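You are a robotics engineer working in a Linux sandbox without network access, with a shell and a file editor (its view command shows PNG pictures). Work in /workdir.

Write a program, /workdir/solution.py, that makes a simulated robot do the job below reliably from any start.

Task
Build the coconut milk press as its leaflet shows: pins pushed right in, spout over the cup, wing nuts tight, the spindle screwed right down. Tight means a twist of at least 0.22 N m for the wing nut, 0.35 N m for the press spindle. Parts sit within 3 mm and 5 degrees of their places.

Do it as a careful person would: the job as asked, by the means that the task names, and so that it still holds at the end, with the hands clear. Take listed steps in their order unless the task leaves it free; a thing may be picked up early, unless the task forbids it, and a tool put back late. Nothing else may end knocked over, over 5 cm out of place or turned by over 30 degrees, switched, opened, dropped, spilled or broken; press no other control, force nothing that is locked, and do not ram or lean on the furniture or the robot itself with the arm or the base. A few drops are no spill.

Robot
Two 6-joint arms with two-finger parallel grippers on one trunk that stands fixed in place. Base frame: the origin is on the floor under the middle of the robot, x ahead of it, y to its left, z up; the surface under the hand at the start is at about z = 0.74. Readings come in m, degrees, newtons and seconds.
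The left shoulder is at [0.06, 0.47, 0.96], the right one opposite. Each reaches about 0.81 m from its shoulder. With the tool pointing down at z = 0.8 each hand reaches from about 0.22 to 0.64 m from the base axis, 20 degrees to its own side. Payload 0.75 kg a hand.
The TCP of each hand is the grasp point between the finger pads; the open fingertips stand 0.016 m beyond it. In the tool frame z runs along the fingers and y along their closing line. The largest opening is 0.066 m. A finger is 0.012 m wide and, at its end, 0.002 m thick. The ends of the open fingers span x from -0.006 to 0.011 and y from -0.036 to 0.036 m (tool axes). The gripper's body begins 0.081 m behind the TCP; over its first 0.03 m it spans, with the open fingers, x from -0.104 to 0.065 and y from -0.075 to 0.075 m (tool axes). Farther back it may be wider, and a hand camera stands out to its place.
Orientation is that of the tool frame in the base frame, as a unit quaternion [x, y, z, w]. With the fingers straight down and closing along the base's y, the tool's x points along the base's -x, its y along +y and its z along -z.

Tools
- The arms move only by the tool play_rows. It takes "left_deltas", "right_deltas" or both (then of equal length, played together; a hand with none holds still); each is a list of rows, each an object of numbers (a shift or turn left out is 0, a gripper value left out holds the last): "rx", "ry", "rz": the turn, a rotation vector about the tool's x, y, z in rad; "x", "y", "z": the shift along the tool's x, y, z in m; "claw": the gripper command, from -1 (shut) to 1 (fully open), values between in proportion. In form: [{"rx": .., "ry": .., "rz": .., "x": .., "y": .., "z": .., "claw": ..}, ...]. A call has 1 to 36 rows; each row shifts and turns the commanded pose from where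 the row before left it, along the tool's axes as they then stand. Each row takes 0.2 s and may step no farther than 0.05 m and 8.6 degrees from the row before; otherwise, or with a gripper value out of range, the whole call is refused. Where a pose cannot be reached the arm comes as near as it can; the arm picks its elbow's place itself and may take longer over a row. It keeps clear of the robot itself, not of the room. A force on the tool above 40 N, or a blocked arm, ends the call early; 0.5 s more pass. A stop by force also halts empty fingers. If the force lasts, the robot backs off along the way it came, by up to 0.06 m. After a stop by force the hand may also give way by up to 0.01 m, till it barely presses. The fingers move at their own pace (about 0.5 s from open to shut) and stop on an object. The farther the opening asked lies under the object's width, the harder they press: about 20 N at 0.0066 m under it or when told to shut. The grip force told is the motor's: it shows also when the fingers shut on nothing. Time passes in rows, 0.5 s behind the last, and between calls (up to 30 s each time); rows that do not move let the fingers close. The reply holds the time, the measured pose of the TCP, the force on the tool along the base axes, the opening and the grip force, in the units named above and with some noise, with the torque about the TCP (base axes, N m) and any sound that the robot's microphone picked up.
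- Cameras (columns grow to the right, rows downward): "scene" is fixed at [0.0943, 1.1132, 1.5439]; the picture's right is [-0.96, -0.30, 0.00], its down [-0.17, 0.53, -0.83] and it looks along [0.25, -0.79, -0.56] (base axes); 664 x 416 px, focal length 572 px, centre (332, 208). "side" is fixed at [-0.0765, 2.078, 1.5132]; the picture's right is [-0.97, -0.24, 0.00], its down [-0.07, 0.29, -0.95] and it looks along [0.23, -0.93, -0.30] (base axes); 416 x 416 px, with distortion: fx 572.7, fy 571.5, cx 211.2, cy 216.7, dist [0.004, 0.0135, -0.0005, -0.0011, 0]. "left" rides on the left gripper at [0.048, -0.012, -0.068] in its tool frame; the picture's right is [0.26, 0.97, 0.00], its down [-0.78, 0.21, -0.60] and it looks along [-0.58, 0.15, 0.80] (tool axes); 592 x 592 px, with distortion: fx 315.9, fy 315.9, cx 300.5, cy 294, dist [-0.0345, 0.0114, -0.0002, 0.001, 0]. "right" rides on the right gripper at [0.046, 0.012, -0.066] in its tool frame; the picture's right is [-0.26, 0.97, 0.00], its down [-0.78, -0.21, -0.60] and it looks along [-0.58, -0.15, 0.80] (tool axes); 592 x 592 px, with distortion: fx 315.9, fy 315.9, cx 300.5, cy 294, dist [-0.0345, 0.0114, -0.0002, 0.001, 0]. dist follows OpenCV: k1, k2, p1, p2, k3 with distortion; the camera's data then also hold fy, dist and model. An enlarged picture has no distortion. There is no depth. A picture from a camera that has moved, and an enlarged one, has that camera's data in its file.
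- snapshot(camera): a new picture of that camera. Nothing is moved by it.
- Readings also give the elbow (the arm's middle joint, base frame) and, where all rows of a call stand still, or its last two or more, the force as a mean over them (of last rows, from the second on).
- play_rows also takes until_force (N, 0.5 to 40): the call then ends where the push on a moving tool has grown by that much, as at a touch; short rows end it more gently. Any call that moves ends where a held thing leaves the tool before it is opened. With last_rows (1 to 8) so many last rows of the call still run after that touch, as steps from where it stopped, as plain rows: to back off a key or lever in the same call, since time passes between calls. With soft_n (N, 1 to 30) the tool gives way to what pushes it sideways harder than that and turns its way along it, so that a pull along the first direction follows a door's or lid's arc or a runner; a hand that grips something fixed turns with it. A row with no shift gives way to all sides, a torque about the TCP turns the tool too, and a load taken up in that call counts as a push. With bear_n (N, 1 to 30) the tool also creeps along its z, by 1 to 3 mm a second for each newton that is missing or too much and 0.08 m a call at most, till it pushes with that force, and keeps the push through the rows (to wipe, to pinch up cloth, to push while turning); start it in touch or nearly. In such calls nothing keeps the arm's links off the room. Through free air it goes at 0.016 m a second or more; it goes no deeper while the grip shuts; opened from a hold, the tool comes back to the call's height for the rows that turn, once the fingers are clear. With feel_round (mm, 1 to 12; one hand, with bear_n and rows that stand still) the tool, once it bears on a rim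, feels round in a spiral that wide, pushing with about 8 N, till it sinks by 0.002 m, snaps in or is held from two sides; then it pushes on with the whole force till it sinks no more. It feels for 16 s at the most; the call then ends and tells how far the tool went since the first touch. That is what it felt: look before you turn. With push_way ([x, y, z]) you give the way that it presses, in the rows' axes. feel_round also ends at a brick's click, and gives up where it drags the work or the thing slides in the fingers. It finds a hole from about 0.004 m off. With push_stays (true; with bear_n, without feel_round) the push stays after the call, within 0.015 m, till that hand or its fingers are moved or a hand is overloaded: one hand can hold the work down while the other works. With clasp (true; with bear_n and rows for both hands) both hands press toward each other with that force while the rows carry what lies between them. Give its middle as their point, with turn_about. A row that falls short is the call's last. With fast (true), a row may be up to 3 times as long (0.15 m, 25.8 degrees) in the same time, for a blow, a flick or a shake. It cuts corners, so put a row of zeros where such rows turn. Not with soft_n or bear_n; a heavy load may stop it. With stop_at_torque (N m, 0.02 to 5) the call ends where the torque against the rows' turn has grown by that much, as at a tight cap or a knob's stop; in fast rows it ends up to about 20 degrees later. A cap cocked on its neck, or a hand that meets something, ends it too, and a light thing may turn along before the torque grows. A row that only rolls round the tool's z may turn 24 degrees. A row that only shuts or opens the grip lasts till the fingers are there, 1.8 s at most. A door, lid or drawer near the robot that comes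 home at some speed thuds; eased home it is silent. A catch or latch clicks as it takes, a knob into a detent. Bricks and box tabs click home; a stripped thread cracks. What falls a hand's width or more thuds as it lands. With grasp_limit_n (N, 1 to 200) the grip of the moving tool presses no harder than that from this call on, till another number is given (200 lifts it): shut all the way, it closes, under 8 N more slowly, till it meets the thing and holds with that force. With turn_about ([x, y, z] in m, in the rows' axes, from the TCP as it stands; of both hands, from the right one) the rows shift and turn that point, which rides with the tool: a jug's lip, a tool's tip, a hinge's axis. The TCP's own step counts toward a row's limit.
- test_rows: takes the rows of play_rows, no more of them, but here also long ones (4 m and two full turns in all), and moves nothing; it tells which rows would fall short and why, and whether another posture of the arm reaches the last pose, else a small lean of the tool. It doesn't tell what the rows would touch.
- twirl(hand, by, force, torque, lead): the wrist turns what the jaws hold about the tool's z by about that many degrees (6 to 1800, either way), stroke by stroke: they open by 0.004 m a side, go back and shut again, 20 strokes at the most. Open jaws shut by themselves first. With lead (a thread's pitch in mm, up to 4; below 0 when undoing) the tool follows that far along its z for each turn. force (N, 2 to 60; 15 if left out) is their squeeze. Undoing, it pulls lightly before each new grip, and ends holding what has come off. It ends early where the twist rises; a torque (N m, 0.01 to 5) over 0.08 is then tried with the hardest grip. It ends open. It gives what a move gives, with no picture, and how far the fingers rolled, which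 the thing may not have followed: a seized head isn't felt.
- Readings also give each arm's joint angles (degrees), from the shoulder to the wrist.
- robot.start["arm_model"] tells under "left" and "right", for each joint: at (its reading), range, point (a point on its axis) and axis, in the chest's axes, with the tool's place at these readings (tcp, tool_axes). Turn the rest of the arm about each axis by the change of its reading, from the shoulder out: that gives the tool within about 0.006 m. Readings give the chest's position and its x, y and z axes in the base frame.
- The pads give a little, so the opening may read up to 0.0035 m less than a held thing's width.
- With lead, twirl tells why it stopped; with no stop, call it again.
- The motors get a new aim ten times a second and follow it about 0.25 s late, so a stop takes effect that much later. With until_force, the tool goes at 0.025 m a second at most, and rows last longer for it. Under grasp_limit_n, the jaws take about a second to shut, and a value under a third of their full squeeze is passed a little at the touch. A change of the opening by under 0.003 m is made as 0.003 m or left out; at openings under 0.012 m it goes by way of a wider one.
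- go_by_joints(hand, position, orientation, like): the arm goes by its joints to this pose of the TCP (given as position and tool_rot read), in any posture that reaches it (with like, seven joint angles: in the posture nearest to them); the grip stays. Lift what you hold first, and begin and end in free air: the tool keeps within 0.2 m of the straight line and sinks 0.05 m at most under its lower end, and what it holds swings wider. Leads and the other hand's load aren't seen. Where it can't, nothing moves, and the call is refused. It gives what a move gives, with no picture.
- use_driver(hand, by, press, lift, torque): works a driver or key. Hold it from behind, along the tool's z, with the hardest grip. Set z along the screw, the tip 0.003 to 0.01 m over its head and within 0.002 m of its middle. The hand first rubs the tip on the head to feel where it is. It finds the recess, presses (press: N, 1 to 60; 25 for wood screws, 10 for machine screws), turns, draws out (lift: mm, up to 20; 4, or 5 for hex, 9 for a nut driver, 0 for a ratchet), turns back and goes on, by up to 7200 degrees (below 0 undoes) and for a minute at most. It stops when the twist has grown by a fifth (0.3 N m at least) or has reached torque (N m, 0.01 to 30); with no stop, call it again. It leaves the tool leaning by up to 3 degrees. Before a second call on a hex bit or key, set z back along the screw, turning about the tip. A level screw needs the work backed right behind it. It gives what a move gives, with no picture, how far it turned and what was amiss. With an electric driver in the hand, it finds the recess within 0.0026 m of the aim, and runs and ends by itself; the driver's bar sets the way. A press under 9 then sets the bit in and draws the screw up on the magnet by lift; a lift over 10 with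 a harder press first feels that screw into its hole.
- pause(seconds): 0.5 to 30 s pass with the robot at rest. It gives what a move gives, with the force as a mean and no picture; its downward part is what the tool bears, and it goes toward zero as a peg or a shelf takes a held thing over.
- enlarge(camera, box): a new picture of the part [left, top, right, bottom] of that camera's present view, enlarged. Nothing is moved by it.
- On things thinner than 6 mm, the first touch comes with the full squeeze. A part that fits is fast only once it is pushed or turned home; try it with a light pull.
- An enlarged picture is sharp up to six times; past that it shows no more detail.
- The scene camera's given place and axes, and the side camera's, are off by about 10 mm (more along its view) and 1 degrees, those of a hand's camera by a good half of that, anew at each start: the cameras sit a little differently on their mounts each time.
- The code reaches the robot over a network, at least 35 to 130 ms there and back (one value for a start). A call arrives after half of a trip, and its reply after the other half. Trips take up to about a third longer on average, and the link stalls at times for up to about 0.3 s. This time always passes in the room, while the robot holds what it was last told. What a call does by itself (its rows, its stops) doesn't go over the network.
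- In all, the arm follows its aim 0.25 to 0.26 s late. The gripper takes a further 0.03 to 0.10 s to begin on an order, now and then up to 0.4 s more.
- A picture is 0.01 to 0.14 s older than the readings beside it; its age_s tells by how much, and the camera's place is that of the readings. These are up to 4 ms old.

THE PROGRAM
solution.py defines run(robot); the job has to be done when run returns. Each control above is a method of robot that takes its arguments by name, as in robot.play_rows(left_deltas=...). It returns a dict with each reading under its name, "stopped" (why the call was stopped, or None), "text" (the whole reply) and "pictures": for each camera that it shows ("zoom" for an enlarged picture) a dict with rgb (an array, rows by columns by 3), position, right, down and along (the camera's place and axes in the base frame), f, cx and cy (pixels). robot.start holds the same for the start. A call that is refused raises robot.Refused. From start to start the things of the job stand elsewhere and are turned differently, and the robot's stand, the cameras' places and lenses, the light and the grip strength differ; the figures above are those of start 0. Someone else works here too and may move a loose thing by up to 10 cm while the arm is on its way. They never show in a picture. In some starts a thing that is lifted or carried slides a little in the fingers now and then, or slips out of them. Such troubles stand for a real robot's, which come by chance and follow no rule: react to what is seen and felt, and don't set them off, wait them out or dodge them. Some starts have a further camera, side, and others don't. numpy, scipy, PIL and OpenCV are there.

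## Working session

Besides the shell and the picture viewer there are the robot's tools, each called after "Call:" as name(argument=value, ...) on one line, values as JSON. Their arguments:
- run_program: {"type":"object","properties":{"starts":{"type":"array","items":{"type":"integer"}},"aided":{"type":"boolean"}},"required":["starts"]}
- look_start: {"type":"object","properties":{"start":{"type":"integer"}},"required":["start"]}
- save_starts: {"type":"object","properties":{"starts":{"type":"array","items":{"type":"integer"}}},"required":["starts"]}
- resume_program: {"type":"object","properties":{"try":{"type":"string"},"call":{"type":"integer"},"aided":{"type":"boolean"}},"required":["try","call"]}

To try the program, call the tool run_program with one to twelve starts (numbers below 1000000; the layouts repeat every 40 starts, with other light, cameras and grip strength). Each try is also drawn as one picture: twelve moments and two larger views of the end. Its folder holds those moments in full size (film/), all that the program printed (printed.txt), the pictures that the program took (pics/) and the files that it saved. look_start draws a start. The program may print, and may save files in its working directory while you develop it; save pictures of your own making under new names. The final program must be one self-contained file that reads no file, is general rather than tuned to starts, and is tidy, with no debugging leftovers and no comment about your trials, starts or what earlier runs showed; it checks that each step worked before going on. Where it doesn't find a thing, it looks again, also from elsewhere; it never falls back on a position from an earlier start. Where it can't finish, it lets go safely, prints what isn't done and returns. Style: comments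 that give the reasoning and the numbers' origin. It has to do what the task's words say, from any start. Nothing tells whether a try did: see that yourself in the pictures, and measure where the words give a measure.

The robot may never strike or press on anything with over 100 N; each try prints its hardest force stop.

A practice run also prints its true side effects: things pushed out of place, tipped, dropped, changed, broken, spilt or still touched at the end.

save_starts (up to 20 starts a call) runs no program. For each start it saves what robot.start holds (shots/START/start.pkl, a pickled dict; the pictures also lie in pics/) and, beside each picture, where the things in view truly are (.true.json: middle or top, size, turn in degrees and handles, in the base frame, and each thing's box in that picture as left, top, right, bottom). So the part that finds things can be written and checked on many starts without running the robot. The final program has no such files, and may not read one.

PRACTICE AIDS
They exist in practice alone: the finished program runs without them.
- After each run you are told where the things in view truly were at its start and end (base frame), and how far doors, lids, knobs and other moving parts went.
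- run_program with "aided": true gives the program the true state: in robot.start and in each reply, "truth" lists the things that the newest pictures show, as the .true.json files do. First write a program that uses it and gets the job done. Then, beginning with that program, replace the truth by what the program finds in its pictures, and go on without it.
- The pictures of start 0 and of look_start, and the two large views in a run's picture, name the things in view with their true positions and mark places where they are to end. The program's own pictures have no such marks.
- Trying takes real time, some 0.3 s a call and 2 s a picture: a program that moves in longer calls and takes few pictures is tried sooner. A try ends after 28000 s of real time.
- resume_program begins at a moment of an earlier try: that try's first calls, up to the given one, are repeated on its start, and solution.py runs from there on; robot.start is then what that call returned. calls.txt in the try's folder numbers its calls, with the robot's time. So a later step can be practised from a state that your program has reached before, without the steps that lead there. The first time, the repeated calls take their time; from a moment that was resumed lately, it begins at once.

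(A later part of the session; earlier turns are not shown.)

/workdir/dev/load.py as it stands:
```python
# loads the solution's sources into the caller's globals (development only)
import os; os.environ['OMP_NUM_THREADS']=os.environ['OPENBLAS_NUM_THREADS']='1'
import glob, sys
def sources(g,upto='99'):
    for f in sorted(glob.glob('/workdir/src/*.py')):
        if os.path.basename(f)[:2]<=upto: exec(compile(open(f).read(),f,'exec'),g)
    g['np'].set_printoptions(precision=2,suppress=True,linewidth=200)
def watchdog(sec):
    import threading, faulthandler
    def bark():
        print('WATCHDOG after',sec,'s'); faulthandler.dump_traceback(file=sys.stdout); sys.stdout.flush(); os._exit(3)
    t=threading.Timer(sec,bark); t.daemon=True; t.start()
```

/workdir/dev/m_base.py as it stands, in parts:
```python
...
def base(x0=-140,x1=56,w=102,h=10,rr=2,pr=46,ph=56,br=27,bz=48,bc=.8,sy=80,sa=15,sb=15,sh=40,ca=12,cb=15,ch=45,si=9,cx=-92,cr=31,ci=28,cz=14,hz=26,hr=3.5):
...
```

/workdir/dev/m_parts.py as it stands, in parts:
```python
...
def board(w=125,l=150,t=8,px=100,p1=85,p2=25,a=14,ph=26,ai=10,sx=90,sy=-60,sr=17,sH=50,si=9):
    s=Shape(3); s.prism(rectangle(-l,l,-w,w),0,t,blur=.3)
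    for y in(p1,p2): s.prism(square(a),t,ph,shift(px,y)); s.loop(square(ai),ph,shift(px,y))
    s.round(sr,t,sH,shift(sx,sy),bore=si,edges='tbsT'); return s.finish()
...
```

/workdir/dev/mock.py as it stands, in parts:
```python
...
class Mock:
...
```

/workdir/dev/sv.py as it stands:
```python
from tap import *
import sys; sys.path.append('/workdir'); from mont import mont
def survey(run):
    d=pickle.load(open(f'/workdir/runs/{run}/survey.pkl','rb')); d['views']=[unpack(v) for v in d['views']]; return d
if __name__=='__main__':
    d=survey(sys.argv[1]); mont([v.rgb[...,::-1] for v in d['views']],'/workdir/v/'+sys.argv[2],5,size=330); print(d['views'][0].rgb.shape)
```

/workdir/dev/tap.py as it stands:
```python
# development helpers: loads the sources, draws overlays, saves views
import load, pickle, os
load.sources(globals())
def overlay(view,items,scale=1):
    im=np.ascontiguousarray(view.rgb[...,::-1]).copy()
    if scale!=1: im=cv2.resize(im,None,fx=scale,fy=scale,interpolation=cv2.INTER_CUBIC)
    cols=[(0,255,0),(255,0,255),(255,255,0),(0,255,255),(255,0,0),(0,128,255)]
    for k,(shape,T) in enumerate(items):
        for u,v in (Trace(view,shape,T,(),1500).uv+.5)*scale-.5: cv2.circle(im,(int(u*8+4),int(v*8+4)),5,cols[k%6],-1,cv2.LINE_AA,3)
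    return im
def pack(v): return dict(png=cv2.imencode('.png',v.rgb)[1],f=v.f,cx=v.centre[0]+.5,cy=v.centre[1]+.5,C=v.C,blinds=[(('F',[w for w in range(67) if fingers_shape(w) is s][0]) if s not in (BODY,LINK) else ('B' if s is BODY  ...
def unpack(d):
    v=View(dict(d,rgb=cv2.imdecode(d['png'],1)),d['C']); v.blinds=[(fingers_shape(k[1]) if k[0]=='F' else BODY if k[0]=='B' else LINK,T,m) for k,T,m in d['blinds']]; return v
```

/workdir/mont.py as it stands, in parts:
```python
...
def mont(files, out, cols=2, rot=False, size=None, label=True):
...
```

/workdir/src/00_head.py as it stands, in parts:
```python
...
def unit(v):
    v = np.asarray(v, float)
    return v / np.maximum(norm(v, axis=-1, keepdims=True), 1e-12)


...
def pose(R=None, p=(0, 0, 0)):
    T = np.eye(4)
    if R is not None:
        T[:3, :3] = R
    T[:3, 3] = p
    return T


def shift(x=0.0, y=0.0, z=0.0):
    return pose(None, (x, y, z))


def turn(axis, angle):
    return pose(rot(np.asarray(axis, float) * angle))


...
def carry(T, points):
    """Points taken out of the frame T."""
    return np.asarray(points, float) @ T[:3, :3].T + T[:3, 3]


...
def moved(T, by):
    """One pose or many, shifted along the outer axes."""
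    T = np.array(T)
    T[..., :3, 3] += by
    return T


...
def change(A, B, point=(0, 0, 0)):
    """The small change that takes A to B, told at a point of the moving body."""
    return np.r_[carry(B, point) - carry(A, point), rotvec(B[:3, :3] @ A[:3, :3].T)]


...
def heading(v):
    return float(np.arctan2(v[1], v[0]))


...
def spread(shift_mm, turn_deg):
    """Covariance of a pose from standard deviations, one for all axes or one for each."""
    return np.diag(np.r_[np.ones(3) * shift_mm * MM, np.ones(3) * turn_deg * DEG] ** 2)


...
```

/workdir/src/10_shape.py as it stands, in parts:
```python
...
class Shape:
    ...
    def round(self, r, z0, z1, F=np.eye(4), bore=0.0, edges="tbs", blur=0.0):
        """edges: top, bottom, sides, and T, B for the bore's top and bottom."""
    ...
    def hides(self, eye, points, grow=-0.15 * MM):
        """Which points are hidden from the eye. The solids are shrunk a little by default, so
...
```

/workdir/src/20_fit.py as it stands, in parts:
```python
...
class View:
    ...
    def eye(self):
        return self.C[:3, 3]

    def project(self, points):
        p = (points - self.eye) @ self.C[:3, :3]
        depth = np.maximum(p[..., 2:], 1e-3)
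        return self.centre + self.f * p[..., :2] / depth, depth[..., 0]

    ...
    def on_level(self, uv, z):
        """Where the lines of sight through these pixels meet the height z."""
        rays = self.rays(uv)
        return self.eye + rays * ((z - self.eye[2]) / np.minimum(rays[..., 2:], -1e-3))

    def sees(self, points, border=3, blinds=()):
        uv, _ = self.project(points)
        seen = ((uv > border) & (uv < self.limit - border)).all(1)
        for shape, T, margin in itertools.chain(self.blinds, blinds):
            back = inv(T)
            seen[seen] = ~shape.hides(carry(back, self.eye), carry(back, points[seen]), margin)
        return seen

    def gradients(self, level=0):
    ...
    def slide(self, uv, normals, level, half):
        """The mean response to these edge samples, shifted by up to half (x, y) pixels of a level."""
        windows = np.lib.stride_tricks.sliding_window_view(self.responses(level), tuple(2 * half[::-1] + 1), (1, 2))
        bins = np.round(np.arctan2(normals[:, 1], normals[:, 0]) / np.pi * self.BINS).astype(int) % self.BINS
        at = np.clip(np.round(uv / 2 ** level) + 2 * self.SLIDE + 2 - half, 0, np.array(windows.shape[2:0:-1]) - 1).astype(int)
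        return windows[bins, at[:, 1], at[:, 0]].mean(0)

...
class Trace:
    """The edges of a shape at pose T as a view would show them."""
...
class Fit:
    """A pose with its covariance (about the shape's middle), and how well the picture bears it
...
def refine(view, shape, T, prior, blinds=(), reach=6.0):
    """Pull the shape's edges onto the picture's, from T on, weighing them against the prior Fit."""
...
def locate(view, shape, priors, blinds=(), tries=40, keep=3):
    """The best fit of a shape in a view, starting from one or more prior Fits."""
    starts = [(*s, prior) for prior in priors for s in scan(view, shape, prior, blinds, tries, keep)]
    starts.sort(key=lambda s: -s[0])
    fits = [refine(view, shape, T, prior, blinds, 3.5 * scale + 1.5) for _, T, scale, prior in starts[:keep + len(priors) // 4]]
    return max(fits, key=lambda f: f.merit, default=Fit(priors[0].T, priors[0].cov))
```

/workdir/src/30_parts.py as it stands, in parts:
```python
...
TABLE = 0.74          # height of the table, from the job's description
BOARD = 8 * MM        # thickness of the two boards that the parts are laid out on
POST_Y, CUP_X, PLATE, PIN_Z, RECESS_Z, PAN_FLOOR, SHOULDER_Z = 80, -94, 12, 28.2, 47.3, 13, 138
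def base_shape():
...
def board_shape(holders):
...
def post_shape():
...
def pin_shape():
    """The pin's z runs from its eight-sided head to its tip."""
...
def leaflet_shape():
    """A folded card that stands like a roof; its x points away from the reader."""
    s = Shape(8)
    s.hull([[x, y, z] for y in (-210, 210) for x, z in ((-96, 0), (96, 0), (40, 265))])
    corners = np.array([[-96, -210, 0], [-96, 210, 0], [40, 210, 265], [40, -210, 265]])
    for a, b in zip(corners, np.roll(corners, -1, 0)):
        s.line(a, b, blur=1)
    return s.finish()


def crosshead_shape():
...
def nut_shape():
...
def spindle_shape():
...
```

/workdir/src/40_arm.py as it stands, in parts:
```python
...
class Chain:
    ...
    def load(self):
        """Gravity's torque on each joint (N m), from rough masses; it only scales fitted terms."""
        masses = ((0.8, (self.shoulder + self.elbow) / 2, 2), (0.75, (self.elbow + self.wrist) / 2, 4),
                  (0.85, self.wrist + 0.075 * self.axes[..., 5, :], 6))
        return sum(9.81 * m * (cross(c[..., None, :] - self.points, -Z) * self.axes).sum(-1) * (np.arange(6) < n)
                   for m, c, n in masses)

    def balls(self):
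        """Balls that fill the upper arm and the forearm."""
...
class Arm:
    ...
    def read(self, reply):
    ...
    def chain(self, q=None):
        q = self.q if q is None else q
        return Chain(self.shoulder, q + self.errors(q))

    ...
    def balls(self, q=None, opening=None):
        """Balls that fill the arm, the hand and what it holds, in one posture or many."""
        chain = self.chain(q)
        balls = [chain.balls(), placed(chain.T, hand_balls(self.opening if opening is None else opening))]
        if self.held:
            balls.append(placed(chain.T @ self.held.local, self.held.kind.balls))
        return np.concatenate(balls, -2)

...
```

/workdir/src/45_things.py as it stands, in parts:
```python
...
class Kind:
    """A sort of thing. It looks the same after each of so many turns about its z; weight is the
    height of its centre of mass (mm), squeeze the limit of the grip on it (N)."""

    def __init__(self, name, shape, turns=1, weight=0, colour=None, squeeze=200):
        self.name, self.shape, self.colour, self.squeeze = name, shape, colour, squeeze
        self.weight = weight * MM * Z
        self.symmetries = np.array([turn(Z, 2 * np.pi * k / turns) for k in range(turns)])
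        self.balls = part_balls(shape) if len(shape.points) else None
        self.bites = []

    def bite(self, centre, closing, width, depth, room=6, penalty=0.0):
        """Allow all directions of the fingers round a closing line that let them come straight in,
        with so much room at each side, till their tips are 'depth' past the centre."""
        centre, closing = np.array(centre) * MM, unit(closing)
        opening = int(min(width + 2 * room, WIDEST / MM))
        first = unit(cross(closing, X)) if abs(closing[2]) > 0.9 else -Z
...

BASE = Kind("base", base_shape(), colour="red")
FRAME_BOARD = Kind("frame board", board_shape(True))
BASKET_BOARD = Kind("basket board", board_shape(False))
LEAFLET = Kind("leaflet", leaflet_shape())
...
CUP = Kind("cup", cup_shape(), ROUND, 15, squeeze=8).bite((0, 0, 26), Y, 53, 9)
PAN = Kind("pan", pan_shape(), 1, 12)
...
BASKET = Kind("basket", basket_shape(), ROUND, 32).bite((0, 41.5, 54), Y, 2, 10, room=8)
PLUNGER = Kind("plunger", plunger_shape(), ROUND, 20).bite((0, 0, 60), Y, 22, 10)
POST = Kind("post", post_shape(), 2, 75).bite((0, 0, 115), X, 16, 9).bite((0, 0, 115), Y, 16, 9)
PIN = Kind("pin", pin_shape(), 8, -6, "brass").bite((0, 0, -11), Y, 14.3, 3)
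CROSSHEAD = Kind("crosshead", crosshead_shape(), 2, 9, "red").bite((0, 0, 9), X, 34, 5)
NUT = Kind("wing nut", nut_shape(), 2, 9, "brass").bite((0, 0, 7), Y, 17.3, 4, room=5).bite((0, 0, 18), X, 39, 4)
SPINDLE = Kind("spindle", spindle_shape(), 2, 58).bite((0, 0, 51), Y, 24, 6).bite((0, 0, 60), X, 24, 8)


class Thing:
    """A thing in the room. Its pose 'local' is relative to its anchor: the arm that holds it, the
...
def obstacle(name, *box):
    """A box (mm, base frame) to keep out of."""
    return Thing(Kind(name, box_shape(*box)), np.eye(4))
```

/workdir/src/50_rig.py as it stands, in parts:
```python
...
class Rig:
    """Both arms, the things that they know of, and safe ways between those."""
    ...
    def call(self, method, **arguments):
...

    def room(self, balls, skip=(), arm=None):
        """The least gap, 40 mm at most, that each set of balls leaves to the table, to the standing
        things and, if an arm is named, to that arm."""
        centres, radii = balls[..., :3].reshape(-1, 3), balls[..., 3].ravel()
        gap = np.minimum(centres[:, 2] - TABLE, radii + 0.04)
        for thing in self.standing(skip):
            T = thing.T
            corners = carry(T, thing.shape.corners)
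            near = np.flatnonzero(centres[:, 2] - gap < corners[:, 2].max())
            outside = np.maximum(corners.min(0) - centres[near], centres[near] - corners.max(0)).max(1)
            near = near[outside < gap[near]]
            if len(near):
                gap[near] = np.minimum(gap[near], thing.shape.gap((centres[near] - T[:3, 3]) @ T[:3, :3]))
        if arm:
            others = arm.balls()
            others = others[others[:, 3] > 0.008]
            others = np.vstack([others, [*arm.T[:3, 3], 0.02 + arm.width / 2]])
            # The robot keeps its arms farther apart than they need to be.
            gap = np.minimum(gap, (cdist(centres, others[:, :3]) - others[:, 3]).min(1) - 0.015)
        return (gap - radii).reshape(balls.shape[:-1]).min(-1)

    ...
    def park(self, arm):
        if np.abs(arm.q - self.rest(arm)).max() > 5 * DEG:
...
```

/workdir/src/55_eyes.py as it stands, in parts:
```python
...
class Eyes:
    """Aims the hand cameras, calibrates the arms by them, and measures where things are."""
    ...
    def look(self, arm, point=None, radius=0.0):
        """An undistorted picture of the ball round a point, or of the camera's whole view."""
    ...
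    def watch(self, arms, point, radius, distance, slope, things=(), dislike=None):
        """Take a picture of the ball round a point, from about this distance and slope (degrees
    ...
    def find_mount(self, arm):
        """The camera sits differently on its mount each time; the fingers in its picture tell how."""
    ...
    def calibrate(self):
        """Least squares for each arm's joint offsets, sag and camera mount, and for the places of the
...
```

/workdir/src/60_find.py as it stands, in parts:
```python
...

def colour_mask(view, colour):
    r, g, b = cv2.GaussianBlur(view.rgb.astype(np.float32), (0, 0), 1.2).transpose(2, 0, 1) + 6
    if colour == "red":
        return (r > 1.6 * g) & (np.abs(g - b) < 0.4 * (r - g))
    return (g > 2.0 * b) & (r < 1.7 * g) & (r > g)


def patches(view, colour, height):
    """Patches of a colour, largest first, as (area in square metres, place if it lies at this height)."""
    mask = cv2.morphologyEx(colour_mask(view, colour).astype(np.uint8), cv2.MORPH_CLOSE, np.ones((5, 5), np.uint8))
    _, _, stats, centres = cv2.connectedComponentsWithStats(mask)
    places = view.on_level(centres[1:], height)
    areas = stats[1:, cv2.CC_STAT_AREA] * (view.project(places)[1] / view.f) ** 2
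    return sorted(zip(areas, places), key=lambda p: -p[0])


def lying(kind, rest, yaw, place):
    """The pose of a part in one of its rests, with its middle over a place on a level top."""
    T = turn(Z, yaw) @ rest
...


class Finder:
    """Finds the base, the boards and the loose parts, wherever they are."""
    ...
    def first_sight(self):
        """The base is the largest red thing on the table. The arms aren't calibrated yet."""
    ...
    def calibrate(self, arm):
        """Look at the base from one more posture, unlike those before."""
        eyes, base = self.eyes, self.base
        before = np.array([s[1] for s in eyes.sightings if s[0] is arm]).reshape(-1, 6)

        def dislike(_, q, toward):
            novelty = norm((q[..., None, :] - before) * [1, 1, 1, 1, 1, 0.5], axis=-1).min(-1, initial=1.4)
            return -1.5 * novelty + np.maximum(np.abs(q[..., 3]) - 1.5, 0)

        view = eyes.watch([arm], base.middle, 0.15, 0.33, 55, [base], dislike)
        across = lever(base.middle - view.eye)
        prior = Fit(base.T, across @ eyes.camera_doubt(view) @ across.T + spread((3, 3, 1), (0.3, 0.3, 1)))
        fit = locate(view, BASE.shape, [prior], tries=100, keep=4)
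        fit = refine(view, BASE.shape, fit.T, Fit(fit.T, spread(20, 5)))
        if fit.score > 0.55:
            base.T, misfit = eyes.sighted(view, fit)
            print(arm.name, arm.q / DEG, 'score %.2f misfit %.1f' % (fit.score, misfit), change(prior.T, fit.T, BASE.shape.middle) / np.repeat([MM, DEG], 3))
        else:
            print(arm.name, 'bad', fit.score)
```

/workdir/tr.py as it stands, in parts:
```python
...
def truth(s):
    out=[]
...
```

```bash
cd /workdir; python3 - <<'E'
p='src/45_things.py'; s=open(p).read()
s=s.replace('''    """A sort of thing. It looks the same after each of so many turns about its z; weight is the
    height of its centre of mass (mm), squeeze the limit of the grip on it (N)."""

    def __init__(self, name, shape, turns=1, weight=0, colour=None, squeeze=200):
        self.name, self.shape, self.colour, self.squeeze = name, shape, colour, squeeze
''','''    """A sort of thing. It looks the same after each of so many turns about its z; weight is the
    height of its centre of mass (mm), squeeze the limit of the grip on it (N). One that 'stands'
    is upright unless it has fallen."""

    def __init__(self, name, shape, turns=1, weight=0, colour=None, squeeze=200, count=1, stands=True):
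        self.name, self.shape, self.colour, self.squeeze = name, shape, colour, squeeze
        self.count, self.stands = count, stands
''')
s=s.replace('''BASKET_BOARD = Kind("basket board", board_shape(False))''','''BASKET_BOARD = Kind("basket board", board_shape(False), 2)''')
s=s.replace('post_shape(), 2, 75)','post_shape(), 2, 75, count=2)').replace('8, -6, "brass")','8, -6, "brass", count=2, stands=False)')
s=s.replace('''NUT = Kind("wing nut", nut_shape(), 2, 9, "brass").bite(''','''NUT = Kind("wing nut", nut_shape(), 2, 9, "brass", count=2, stands=False)
NUT.bite(''').replace('''spindle_shape(), 2, 58).bite((0, 0, 51), Y, 24, 6).bite((0, 0, 60), X, 24, 8)
''','''spindle_shape(), 2, 58, stands=False).bite((0, 0, 50), Y, 24, 6).bite((0, 0, 60), X, 24, 8)
FIXTURES = (FRAME_BOARD, BASKET_BOARD, LEAFLET)
PARTS = (PAN, CROSSHEAD, POST, BASKET, PLUNGER, CUP, SPINDLE, PIN, NUT)
# Where parts may stand in the frame board's holders.
HOLDERS = {POST: [shift(100 * MM, y * MM, BOARD) @ turn(Z, a) for y in (85, 25) for a in (0, np.pi / 2)],
           SPINDLE: [shift(85 * MM, -60 * MM, 9.6 * MM) @ turn(Z, a * DEG) for a in range(0, 180, 12)]}
''')
open(p,'w').write(s)
p='src/30_parts.py'; s=open(p).read()
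s=s.replace("((-96, 0), (96, 0), (40, 265))","((-96, 0), (96, 0), (42, 265))").replace("[40, 210, 265], [40, -210, 265]","[42, 210, 265], [42, -210, 265]")
open(p,'w').write(s)
p='src/50_rig.py'; s=open(p).read()
s=s.replace('''    def room(self''','''    def top(self, points, inset=0.0):
        """Height of the level top under each point: the table's, a board's or the base plate's."""
        points = np.asarray(points)
        heights = np.full(points.shape[:-1], TABLE)
        for thing in self.things:
            if thing.kind in TOPS:
                low, high, height = TOPS[thing.kind]
                local = carry(inv(thing.T), points)[..., :2]
                heights[((local > low + inset) & (local < high - inset)).all(-1)] = TABLE + height
        return heights

    def room(self''')
open(p,'w').write(s)
p='src/45_things.py'; s=open(p).read()
s=s.replace('''# Where parts may stand in''','''# The level tops that parts can lie on: two corners and the height.
TOPS = {kind: (np.array([-0.15, -0.125]), np.array([0.15, 0.125]), BOARD) for kind in (FRAME_BOARD, BASKET_BOARD)}
TOPS[BASE] = np.array([-0.129, -0.101]), np.array([0.065, 0.101]), PLATE * MM
# Where parts may stand in''')
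open(p,'w').write(s)
E
cat >> src/60_find.py <<'E'

    def grounded(self, kind, T, eye):
        """The pose T slid along the line of sight till the part lies on what is under it."""
        corners = carry(T, kind.shape.corners)
        gap = (corners[:, 2] - self.rig.top(corners, 3 * MM)).min()
        sight = carry(T, kind.shape.middle) - eye
        return moved(T, sight * gap / -min(sight[2], -0.3 * norm(sight)))

    def pin_down(self, view, kind, T, blinds, off=3.0, turned_by=6.0, tries=30):
        """Fit a loose thing near the pose T, which is so many mm and degrees in doubt. Parts may
        lean on the edge of a board, so their tilt is left open too."""
        shape, lean = kind.shape, 6.0 if kind in PARTS else 0.4
        for again in (False, True):
            prior = Fit(T, spread((off, off, 2 if again else 4), (lean, lean, turned_by)))
            fit = refine(view, shape, T, prior, blinds, 4) if again else locate(view, shape, [prior], blinds, tries)
            T = self.grounded(kind, fit.T, view.eye) if kind in PARTS else pose(rot(heading(fit.T[:3, 0]) * Z), (*fit.T[:2, 3], TABLE))
        if kind not in PARTS:
            fit.T = T
        if kind.colour and fit.score > 0.3:  # edges alone are too little to go by on the smallest parts
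            inside = carry(fit.T, shape.points[norm(shape.points - kind.weight, axis=1) < 0.6 * shape.size] * 0.7 + 0.3 * kind.weight)
            u, v = np.round(view.project(inside[view.sees(inside, blinds=blinds)])[0]).astype(int).T
            fit.score *= min(1, 0.5 + 2 * colour_mask(view, kind.colour)[v, u].sum() / (len(u) + 1))
        return fit

    def hits(self, view, kind, rests, places, reach):
        """Coarse search: each rest at each yaw is slid over the picture round each place.
        Gives the best response and pose for each place and rest."""
        shape, hits = kind.shape, []
        for place in places:
            zoom = view.f / view.project(place)[1]
            level = int(np.clip(np.log2(shape.size * zoom / 14), 0, 3))
            half = np.full(2, min(int(reach * zoom / 2 ** level) + 1, view.SLIDE))
            for rest in rests:
                period = 360 // len(kind.symmetries) if abs(rest[2, 2]) > 0.99 else 360
                best = (0, None)
                for yaw in np.arange(0, period, 15 if shape.size < 0.05 or period < 20 else 7.5) * DEG:
                    T = lying(kind, rest, yaw, place)
                    trace = Trace(view, shape, T, None, 80)
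                    if trace.share > 0.3 and len(trace) > 12:
                        response = view.slide(trace.uv, trace.normals, level, half)
                        if response.max() > best[0]:
                            middle = carry(T, shape.middle)
                            step = (np.array(np.unravel_index(response.argmax(), response.shape))[::-1] - half) * 2 ** level
                            best = response.max(), moved(T, view.on_level(view.project(middle)[0] + step, middle[2]) - middle)
                if best[0]:
                    hits.append(best)
        return sorted(hits, key=lambda hit: -hit[0])

    def guesses(self, view, kind, thorough):
        """Likely poses of a kind in a view, the likeliest first."""
        poses = [board.T @ T for board in self.found(FRAME_BOARD) for T in HOLDERS.get(kind, [])]
        if kind is POST and not thorough:
            return poses
        if kind.colour and not thorough:
            big = 4 * kind.shape.size ** 2
            places = np.array([p for area, p in patches(view, kind.colour, TABLE + 0.012) if 0.015 < area / big < 1])
            reach = 0.5 * kind.shape.size
        else:
            reach = float(np.clip(0.9 * kind.shape.size, 0.03, 0.06))
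            places = np.array([(x, y, TABLE) for x in np.arange(0.24, 0.92, 1.4 * reach) for y in np.arange(-0.7, 0.7, 1.4 * reach)])
        places = places.reshape(-1, 3)
        places = places[view.sees(places) & (places[:, 0] > 0.19)]
        if kind in PARTS:
            places[:, 2] = self.rig.top(places)
            places = places[[not self.taken(p + 0.012 * Z, 0) for p in places]]
        rests = kind.rests if kind in PARTS and (thorough or not kind.stands) else [np.eye(4)]
        hits = self.hits(view, kind, rests, places[:12 if kind.colour and not thorough else None], reach)
        hits = [T for _, T in hits if kind not in PARTS or not self.taken(carry(T, kind.shape.middle), 0.3 * kind.shape.size)]
        if kind is SPINDLE and poses:
            poses = sorted(poses, key=lambda T: -refine(view, kind.shape, T, Fit(T, spread(2, 3))).score)[:1]
        return poses + hits[:4 * kind.count + 2 * len(rests)]

    def found(self, kind):
        return [t for t in self.rig.things if t.kind is kind]

    def taken(self, point, within):
        """Whether a known part is there already."""
        for thing in self.rig.things:
            if thing.kind in PARTS:
                local = carry(inv(thing.T), point)
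                if thing.shape.gap(local[None])[0] < 0.3 * within or norm(local - thing.shape.middle) < max(within, 0.4 * thing.shape.size * (thing.kind not in (POST, CROSSHEAD))):
                    return True
        return False

    def search(self, view, kinds, thorough=False):
        """Look through a view for those of these kinds that aren't all found."""
        for kind in kinds:
            if len(self.found(kind)) < kind.count:
                blinds = self.eyes.blinds(None)
                t0 = time.time()
                fits = [self.pin_down(view, kind, T, blinds, 3 + 20 * kind.shape.size) for T in self.guesses(view, kind, thorough)]
                fits = sorted((f for f in fits if f.share > 0.5), key=lambda f: -f.merit)
                print(kind.name, '%.1fs' % (time.time() - t0), [(round(float(f.merit), 2), (carry(f.T, kind.shape.middle) * 1e3).astype(int).tolist()) for f in fits[:4]])
                for fit in fits:
                    middle = carry(fit.T, kind.shape.middle)
                    free = not self.taken(middle, 0.012) if kind in PARTS else all(norm(t.middle - middle) > 0.15 for t in self.rig.things if t.kind in TOPS)
                    if fit.merit > 0.62 and free and len(self.found(kind)) < kind.count:
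                        self.rig.things.append(Thing(kind, fit.T))
E
python3 - <<'E'
p='/workdir/src/20_fit.py'; s=open(p).read()
s=s.replace('''        uv, _ = self.project(points)
        seen = ((uv > border) & (uv < self.limit - border)).all(1)
        for shape, T, margin in itertools.chain(self.blinds, blinds):
            back = inv(T)
            seen[seen] = ~shape.hides(carry(back, self.eye), carry(back, points[seen]), margin)
        return seen
''','''        """Which points are in the picture and not hidden; with blinds None, nothing hides."""
        uv, _ = self.project(points)
        seen = ((uv > border) & (uv < self.limit - border)).all(1)
        if blinds is not None and seen.any():
            rays = unit(points[seen] - self.eye)
            axis = unit(rays.mean(0))
            wide = np.arccos(min((rays @ axis).min(), 1))
            for shape, T, margin in itertools.chain(self.blinds, blinds):
                toward = T[:3, :3] @ shape.middle + T[:3, 3] - self.eye
                far = norm(toward)
                if far < shape.size or np.arccos(min(toward @ axis / far, 1)) < wide + np.arcsin(shape.size / far):
                    back = inv(T)
                    seen[seen] = ~shape.hides(carry(back, self.eye), carry(back, points[seen]), margin)
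        return seen
''')
open(p,'w').write(s)
E
cat > dev/f1.py <<'E'
from sv import *
sys.path.append('/workdir'); from tr import start
import mock
def setup(d):
    rig=Rig(mock.Mock(0)); eyes=Eyes(rig); F=Finder(rig,eyes); F.base=Thing(BASE,d['base']); rig.things.append(F.base); return rig,eyes,F
if __name__=='__main__':
    d=survey('014_start1'); rig,eyes,F=setup(d); ims=[]
    for i in (0,1,9):
        print('view',i); v=d['views'][i]; F.search(v,FIXTURES+PARTS)
        ims.append(overlay(v,[(t.shape,t.T) for t in rig.things[1:]]))
    mont(ims,'/workdir/v/k3.png',3)
E
cd dev; python3 f1.py
```

```text
view 0
frame board 1.4s [(0.57, [840, -93, 765]), (0.57, [840, -93, 765]), (0.56, [835, -92, 765]), (0.44, [946, -400, 765])]
basket board 0.6s [(0.73, [840, -93, 744]), (0.73, [840, -93, 744]), (0.7, [834, -92, 744]), (0.7, [834, -91, 744])]
leaflet 0.7s [(0.89, [893, -17, 872]), (0.81, [806, 0, 872]), (0.81, [806, 0, 872]), (0.79, [815, 0, 872])]
pan 1.4s [(0.38, [722, -144, 765]), (0.32, [733, -100, 766]), (0.31, [748, 12, 764])]
crosshead 0.2s [(0.69, [772, -188, 767]), (0.48, [700, -90, 759])]
post 0.0s []
basket 0.1s [(0.49, [701, -122, 786]), (0.48, [696, -120, 784]), (0.47, [697, -120, 784]), (0.46, [702, -122, 786])]
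plunger 0.2s [(0.42, [694, -128, 784]), (0.41, [712, -152, 784]), (0.41, [720, -106, 788]), (0.4, [728, -21, 791])]
cup 0.2s [(0.48, [712, -139, 768]), (0.47, [712, -139, 769]), (0.47, [712, -139, 768]), (0.46, [715, -120, 769])]
spindle 1.6s [(0.49, [743, -51, 762]), (0.49, [739, -51, 761]), (0.47, [686, -171, 791]), (0.46, [686, -171, 791])]
pin 0.0s [(0.25, [506, -235, 765])]
wing nut 0.2s [(0.43, [498, -241, 749]), (0.42, [489, -242, 751]), (0.41, [489, -246, 753]), (0.35, [495, -242, 753])]
view 1
frame board 1.3s [(0.48, [463, 334, 765])]
pan 1.3s [(0.86, [382, 254, 757]), (0.86, [382, 254, 757]), (0.72, [391, 278, 757]), (0.72, [375, 270, 757])]
post 0.0s []
basket 0.2s [(0.68, [644, 397, 778]), (0.68, [645, 397, 777]), (0.66, [645, 392, 777]), (0.66, [643, 396, 777])]
plunger 0.2s [(0.78, [528, 316, 778]), (0.78, [528, 316, 778]), (0.78, [528, 316, 778]), (0.78, [528, 316, 778])]
cup 0.2s [(0.77, [326, 395, 761]), (0.77, [326, 395, 761]), (0.77, [326, 395, 761]), (0.43, [512, 325, 763])]
spindle 1.5s [(0.43, [753, 169, 784]), (0.32, [336, 243, 784]), (0.32, [320, 457, 752]), (0.28, [579, 320, 752])]
pin 0.1s [(0.25, [258, 417, 747]), (0.24, [253, 416, 765])]
wing nut 0.2s [(0.47, [243, 421, 748]), (0.4, [243, 408, 748]), (0.36, [244, 421, 748]), (0.35, [236, 407, 748])]
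view 9
frame board 1.4s [(0.72, [473, -237, 765]), (0.72, [473, -237, 765]), (0.37, [337, -245, 765]), (0.29, [379, -242, 765])]
post 0.1s [(0.72, [572, -206, 830]), (0.72, [573, -206, 830]), (0.65, [564, -150, 829]), (0.63, [564, -149, 829])]
spindle 1.6s [(0.58, [535, -379, 755]), (0.58, [535, -379, 755]), (0.29, [478, -353, 791]), (0.29, [470, -320, 763])]
pin 0.3s [(0.69, [366, -227, 754]), (0.69, [356, -238, 774]), (0.61, [344, -116, 754]), (0.44, [299, -422, 765])]
wing nut 0.9s [(0.78, [302, -418, 749]), (0.75, [302, -418, 749]), (0.74, [407, -328, 756]), (0.73, [302, -418, 749])]
```

View /workdir/v/k3.png

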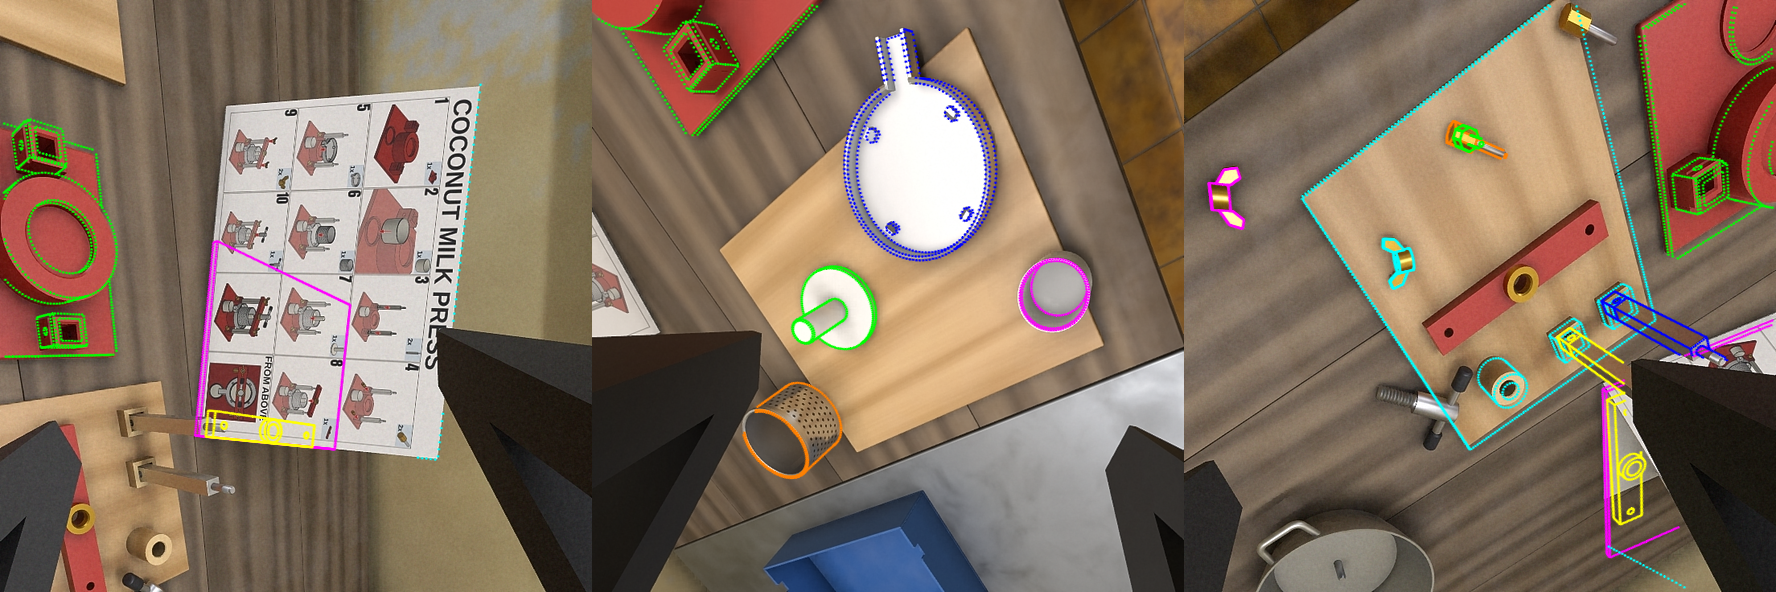

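```bash
cd /workdir; python3 - <<'E'
p='src/60_find.py'; s=open(p).read()
a=s.index('def colour_mask'); b=s.index('def patches')
s=s[:a]+'''def colour_mask(view, colour):
    """Red paint and brass lie on opposite sides of the wood's hue, whatever the brightness."""
    if "hue" not in view.cache:
        r, g, b = cv2.GaussianBlur(view.rgb.astype(np.float32), (0, 0), 1.2).transpose(2, 0, 1) + 8
        hue = 1.3 * (r - g) / (r + g) - (g - b) / (g + b)
        view.cache["hue"] = hue - np.clip(np.median(hue), -0.06, 0.06)  # takes out a colour cast
    return view.cache["hue"] > 0.2 if colour == "red" else view.cache["hue"] < -0.12


'''+s[b:]
a=s.index('        if kind.colour and fit.score > 0.3'); b=s.index('    def hits')
s=s[:a]+'''        if kind.colour:  # edges alone are too little to go by
            inside = carry(fit.T, kind.paint)
            u, v = np.round(view.project(inside[view.sees(inside, blinds=blinds)])[0]).astype(int).T
            fit.score *= min(1, 0.5 + colour_mask(view, kind.colour)[v, u].sum() / (len(u) + 0.1))
        fit.eye = view.eye
        return fit

'''+s[b:]
s=s.replace('''                for yaw in np.arange(0, period, 15 if shape.size < 0.05 or period < 20 else 7.5) * DEG:
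''','''                yaws = np.arange(0, period, 15 if shape.size < 0.05 or period < 20 else 7.5)
                for yaw in (np.arange(-30, 31, 5) if kind is LEAFLET else yaws) * DEG:  # that faces the robot
''')
a=s.index('    def guesses')
s=s[:a]+'''    def guesses(self, view, kind, thorough, near=None):
        """Likely poses of a kind in a view, or only near a place. Unless the search is thorough,
        only the usual rests are tried, and only where the kind's colour shows."""
        size = kind.shape.size
        reach = float(np.clip(0.9 * size, 0.03, 0.06))
        if near is not None:
            places, reach = np.array([near]), 0.015
        elif kind.colour and not thorough:
            places = [p for area, p in patches(view, kind.colour, TABLE + 0.012) if 0.06 < area / size ** 2 < 4]
            places, reach = np.reshape(places, (-1, 3)), min(0.5 * size, 0.04)
        else:
            places = np.array([(x, y, TABLE) for x in np.arange(0.24, 0.92, 1.4 * reach) for y in np.arange(-0.7, 0.7, 1.4 * reach)])
        leaflet = [(t.shape, t.T, -5 * MM) for t in self.found(LEAFLET)]
        places = places[view.sees(places + 0.01 * Z, blinds=leaflet) & (places[:, 0] > (0.6 if kind is LEAFLET else 0.2))]
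        rests = [np.eye(4)]
        if kind in PARTS:
            places[:, 2] = self.rig.top(places)
            heights = np.array([carry(rest, kind.weight)[2] for rest in kind.rests])
            if thorough or not kind.stands:
                rests = [r for r, height in zip(kind.rests, heights) if thorough or height < 1.6 * heights.min()]
        if kind is POST:  # it stands only in a holder
            rests = [rest for rest in rests if abs(rest[2, 2]) < 0.5]
        poses = [T for _, T in self.hits(view, kind, rests, places, reach) if not self.taken(kind, T, view.eye)]
        poses = poses[:4 * kind.count + 2 * len(rests)]
        for board in self.found(FRAME_BOARD):
            for holder in HOLDERS.get(kind, []):
                fits = [refine(view, kind.shape, board.T @ T, Fit(board.T @ T, spread(3, (1, 1, 4))), reach=10) for T in holder]
                poses += [fit.T for fit in sorted(fits, key=lambda fit: -fit.score)[:2] if fit.score > 0.3]
        return poses

    def found(self, kind):
        return [t for t in self.rig.things if t.kind is kind]

    def taken(self, kind, T, eye):
        """Whether a thing so placed would be in a known one, or is just that one seen amiss."""
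        if kind not in PARTS:
            return any(norm(t.middle - carry(T, kind.shape.middle)) < 0.18 for t in self.rig.things if t.kind in TOPS)
        points = carry(T, 0.8 * kind.balls[:, :3] + 0.2 * kind.shape.middle)
        covered = np.zeros(len(points), bool)
        for thing in self.rig.things:
            if thing.kind in (*PARTS, LEAFLET) and norm(thing.middle - points[0]) < 2 * kind.shape.size + thing.shape.size + 0.1:
                back = inv(thing.T)
                if (thing.shape.gap(carry(back, points)) < -1.5 * MM).mean() > 0.15:
                    return True
                covered |= thing.shape.hides(carry(back, eye), carry(back, points + 0.03 * unit(points - eye)), 1.5 * MM)
        return covered.mean() > 0.6

    def leads(self, view, kind, thorough, near=None):
        """Fits of a kind in a view, the best first."""
        blinds = self.eyes.blinds(None)
        fits = [self.pin_down(view, kind, T, blinds, 3 + 20 * kind.shape.size) for T in self.guesses(view, kind, thorough, near)]
        return sorted((fit for fit in fits if fit.share > 0.5), key=lambda fit: -fit.merit)

    def close_up(self, kind, T, arms=None):
        """Look closely at where a part is thought to be; gives the best fit there."""
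        guess = Thing(kind, T)
        view = self.eyes.watch(arms or self.rig.arms, guess.middle, guess.shape.size + 0.02, 0.17 + guess.shape.size, 60, [guess])
        fits = [self.pin_down(view, kind, T, self.eyes.blinds(None), 4, tries=60)]
        if fits[0].merit < SURE or kind is NUT:  # a nut's rests look alike from afar
            fits += self.leads(view, kind, not kind.stands, guess.middle)[:1]
        return max(fits, key=lambda fit: fit.merit)

    def search(self, views, kind, thorough=False):
        """Add what is missing of a kind to the known things, if the views show it."""
        def adopt(fit):
            if self.missing([kind]) and not self.taken(kind, fit.T, fit.eye):
                self.rig.things.append(Thing(kind, fit.T))

        leads = []
        for view in views:
            if self.missing([kind]):
                t0 = time.time()
                leads += (new := self.leads(view, kind, thorough))
                print(kind.name, '%.1fs' % (time.time() - t0), [(round(float(f.merit), 2), (carry(f.T, kind.shape.middle) * 1e3).astype(int).tolist()) for f in new[:4]])
                for fit in new:
                    if fit.merit > SURE:
                        adopt(fit)
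        tried = []
        for fit in sorted(leads, key=lambda fit: -fit.merit):
            middle = carry(fit.T, kind.shape.middle)
            if (self.missing([kind]) and fit.merit > 0.45 and len(tried) <= kind.count
                    and all(norm(middle - p) > 0.02 for p in tried) and not self.taken(kind, fit.T, fit.eye)):
                tried.append(middle)
                fit = self.close_up(kind, fit.T) if kind in PARTS else fit
                print('  close', kind.name, round(fit.merit, 2))
                if fit.merit > LIKELY:
                    adopt(fit)

    def missing(self, kinds):
        return [kind for kind in kinds if len(self.found(kind)) < kind.count]

    def tour(self, places, radius, slope):
        return [self.eyes.watch([self.rig.arms[y < 0]], np.array([x, y, TABLE]), radius, 0.5, slope) for x, y in places]

    def find(self, kinds, near=None):
        """Search the table, ever more closely and from other sides, till all of these kinds are found."""
        fine = [(0.36, 0.42), (0.62, 0.42), (0.6, 0.18), (0.36, 0.16), (0.36, -0.12), (0.6, -0.14), (0.6, -0.4), (0.36, -0.4)]
        rounds = [([(0.47, 0.32), (0.47, -0.27)], 0.26, 65, False), (fine, 0.18, 75, False), ([], 0, 0, True), (fine, 0.18, 50, True)]
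        if near is not None:
            rounds.insert(0, ([near[:2]], 0.16, 70, True))
        views = []
        for places, radius, slope, thorough in rounds:
            if self.missing(kinds):
                views = self.tour(places, radius, slope) or views
                for kind in kinds:
                    self.search(views, kind, thorough)
        return not self.missing(kinds)

    def survey(self):
        """Calibrate the arms and find everything. Till then the arms keep above the tallest part
        (a post on its board) and above the leaflet, which stands at the back."""
        rig = self.rig
        unknown = [obstacle("table's load", 180, 1000, -900, 900, 0, 920), obstacle("table's back", 620, 1000, -900, 900, 0, 1010)]
        rig.things += unknown
        for arm in rig.arms:
            self.eyes.find_mount(arm)
        self.first_sight()
        for arm in rig.arms * 4:
            self.calibrate(arm)
        for arm in rig.arms:
            if self.missing([LEAFLET]):
                self.search([self.eyes.watch([arm], np.array([0.78, self.base.middle[1], 0.87]), 0.3, 0.6, 45)], LEAFLET)
        self.find((FRAME_BOARD, BASKET_BOARD, *PARTS))
        rig.things.remove(unknown[0])
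        if self.found(LEAFLET):
            rig.things.remove(unknown[1])
'''
s=s.replace('''def colour_mask''','''# Merits of a fit: beyond doubt even from afar, and good enough in a close-up.
SURE, LIKELY = 0.72, 0.55


def colour_mask''',1)
s=s.replace('''            print(arm.name, arm.q / DEG, 'score %.2f misfit %.1f' % (fit.score, misfit), change(prior.T, fit.T, BASE.shape.middle) / np.repeat([MM, DEG], 3))''','''            print(arm.name, 'score %.2f misfit %.1f' % (fit.score, misfit))''')
open(p,'w').write(s)
p='src/55_eyes.py'; s=open(p).read()
import re
s=re.sub(r"        print\('   crept'.*\n","",s)
open(p,'w').write(s)
p='src/45_things.py'; s=open(p).read()
s=s.replace('''    is upright unless it has fallen."""

    def __init__(self, name, shape, turns=1, weight=0, colour=None, squeeze=200, count=1, stands=True):
        self.name, self.shape, self.colour, self.squeeze = name, shape, colour, squeeze
        self.count, self.stands = count, stands
''','''    is upright unless it has fallen. The points 'paint' (mm) lie in its part of that colour."""

    def __init__(self, name, shape, turns=1, weight=0, count=1, stands=True, squeeze=200, colour=None, paint=()):
        self.name, self.shape, self.count, self.stands, self.squeeze = name, shape, count, stands, squeeze
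        self.colour, self.paint = colour, np.array(paint) * MM
''')
s=s.replace('base_shape(), colour="red")','base_shape())')
a=s.index('PIN = Kind'); b=s.index('SPINDLE = Kind')
s=s[:a]+'''PIN = Kind("pin", pin_shape(), 8, -6, 2, False, colour="brass", paint=[(0, 0, z) for z in (-16, -12, -8, -4)])
PIN.bite((0, 0, -11), Y, 14.3, 3)
CROSSHEAD = Kind("crosshead", crosshead_shape(), 2, 9, colour="red",
                 paint=[(x, y, 12) for x in (-8, 8) for y in (-90, -65, -40, 40, 65, 90)])
CROSSHEAD.bite((0, 0, 9), X, 34, 5)
NUT = Kind("wing nut", nut_shape(), 2, 9, 2, False, colour="brass",
           paint=[(s * x, s * y, z) for s in (1, -1) for x, y, z in ((14, 0, 15), (6.5, 0, 6), (0, 6.5, 6))])
NUT.bite((0, 0, 7), Y, 17.3, 4, room=5).bite((0, 0, 18), X, 39, 4)
'''+s[b:]
s=s.replace('''HOLDERS = {POST: [shift(100 * MM, y * MM, BOARD) @ turn(Z, a) for y in (85, 25) for a in (0, np.pi / 2)],
           SPINDLE: [shift(85 * MM, -60 * MM, 9.6 * MM) @ turn(Z, a * DEG) for a in range(0, 180, 12)]}''','''HOLDERS = {POST: [[shift(100 * MM, y * MM, BOARD) @ turn(Z, a * DEG) for a in (0, 90)] for y in (85, 25)],
           SPINDLE: [[shift(85 * MM, -60 * MM, 9.6 * MM) @ turn(Z, a * DEG) for a in range(0, 180, 12)]]}''')
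open(p,'w').write(s)
E
cat >> dev/tap.py <<'E'
NAMES={'base':'press base','cup':'white milk cup','pan':'drip pan','basket':'press basket','plunger':'press plunger','post':'press post','pin':'locking pin','crosshead':'press crosshead','wing nut':'wing nut','spindle':'press spindle','frame board':'press frame board','basket board':'press basket board','leaflet':'press leaflet'}
class Tap:
    """wraps rig/eyes: counts calls, keeps truth and views"""
    def __init__(s,rig,eyes):
        s.rig,s.eyes,s.truth,s.views,s.calls,s.t0=rig,eyes,{},[],0,time.time(); s.last={}
        s.note(rig.robot.start); call,look=rig.call,eyes.look
        def tcall(m,**a):
            s.calls+=1; r=call(m,**a); s.note(r); s.last=r; return r
        def tlook(*a,**k):
            v=look(*a,**k); v.n=len(s.views); s.views.append(pack(v)); return v
        rig.call,eyes.look=tcall,tlook
    def note(s,r):
        by={}
        for t in r.get('truth',[]) or []: by.setdefault(t['name'],[]).append(t)
        for n,ts in by.items():
            old=[o for o in s.truth.get(n,[]) if all(norm(np.subtract(o['centre'],t['centre']))>.01 for t in ts)]
            s.truth[n]=(ts+old)[:2 if n in('press post','locking pin','wing nut') else 1]
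    def errors(s):
        out=[]
        for t in s.rig.things:
            if NAMES.get(t.name) in s.truth:
                d=min((t.middle-x['centre'] for x in s.truth[NAMES[t.name]]),key=norm)*1e3
                out.append('%s %s%s'%(t.name,np.round(d).astype(int).tolist(),' WRONG' if norm(d)>15 else ''))
        return '; '.join(out)
E
cat > solution.py <<'E'
import sys; sys.path.append('/workdir/dev')
from tap import *
def run(robot):
    load.watchdog(900); t0=time.time(); out=sys.stdout; sys.stdout=open('log.txt','w')
    rig=Rig(robot); eyes=Eyes(rig); F=Finder(rig,eyes); tap=Tap(rig,eyes)
    try: F.survey()
    finally: pickle.dump(dict(views=tap.views,truth=tap.truth,base=F.base.T,things=[(t.name,t.T) for t in rig.things]),open('survey.pkl','wb'))
    arm=rig.arms[0]; rig.park(arm); p=arm.T[:3,3]
    for s in (.5,.5,1,3): rig.call('pause',seconds=s); print((arm.T[:3,3]-p)*1e3)
    sys.stdout.flush(); sys.stdout=out
    print('missing',[k.name for k in F.missing(FIXTURES+PARTS)],len(tap.views),'views',int(time.time()-t0),'s', tap.errors())
E
cd dev; python3 - <<'E'
from f1 import *
d=survey('014_start1'); rig,eyes,F=setup(d); F.close_up=lambda kind,T: Fit(T,None)
F.search(d['views'][:1],LEAFLET)
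for k in (FRAME_BOARD,BASKET_BOARD,*PARTS): F.search([d['views'][1],d['views'][9]],k)
E
```

```text
leaflet 0.3s [(0.81, [806, 0, 872]), (0.81, [806, 0, 872]), (0.81, [806, 0, 872]), (0.81, [806, 0, 872])]
frame board 1.3s [(0.48, [463, 334, 765]), (0.31, [494, 609, 765])]
frame board 1.3s [(0.72, [473, -237, 765]), (0.72, [473, -237, 765]), (0.37, [337, -245, 765]), (0.29, [379, -242, 765])]
basket board 0.5s [(0.78, [463, 334, 744]), (0.78, [463, 334, 744]), (0.51, [683, 684, 744]), (0.46, [437, 308, 744])]
pan 1.2s [(0.85, [381, 254, 760]), (0.85, [381, 254, 760]), (0.85, [381, 254, 760]), (0.72, [390, 279, 760])]
crosshead 0.1s [(0.48, [454, 123, 769])]
crosshead 0.1s [(0.86, [481, -238, 759]), (0.45, [449, -73, 771])]
post 0.0s []
post 0.2s [(0.72, [572, -206, 830]), (0.72, [573, -206, 830]), (0.64, [563, -150, 829]), (0.59, [563, -150, 829])]
  close post 0.0
basket 0.2s [(0.68, [645, 397, 778]), (0.68, [645, 397, 778]), (0.68, [645, 397, 778]), (0.65, [644, 396, 778])]
basket 0.2s [(0.3, [526, -324, 787]), (0.28, [554, -322, 782]), (0.22, [521, -189, 782])]
  close basket 0.0
plunger 0.2s [(0.87, [525, 316, 782]), (0.87, [525, 316, 782]), (0.87, [525, 316, 782]), (0.87, [525, 316, 782])]
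cup 0.3s [(0.81, [325, 394, 768]), (0.81, [325, 394, 768]), (0.81, [325, 394, 768]), (0.49, [601, 391, 765])]
spindle 1.2s [(0.32, [318, 455, 760]), (0.3, [353, 226, 768]), (0.28, [564, 316, 765]), (0.27, [294, 409, 757])]
spindle 1.4s [(0.58, [535, -379, 755]), (0.58, [535, -379, 755]), (0.29, [470, -320, 763]), (0.25, [483, -170, 759])]
  close spindle 0.0
pin 0.1s [(0.28, [248, 390, 747]), (0.14, [229, 344, 747]), (0.13, [258, 413, 747])]
pin 0.2s [(0.69, [366, -227, 754]), (0.61, [344, -116, 754]), (0.35, [404, -340, 755]), (0.23, [299, -432, 747])]
  close pin 0.0
  close pin 0.0
wing nut 0.8s [(0.47, [243, 421, 748]), (0.34, [236, 408, 748]), (0.34, [243, 407, 748]), (0.31, [243, 351, 748])]
wing nut 1.0s [(0.75, [302, -418, 749]), (0.74, [302, -418, 749]), (0.74, [407, -328, 756]), (0.73, [407, -328, 756])]
```

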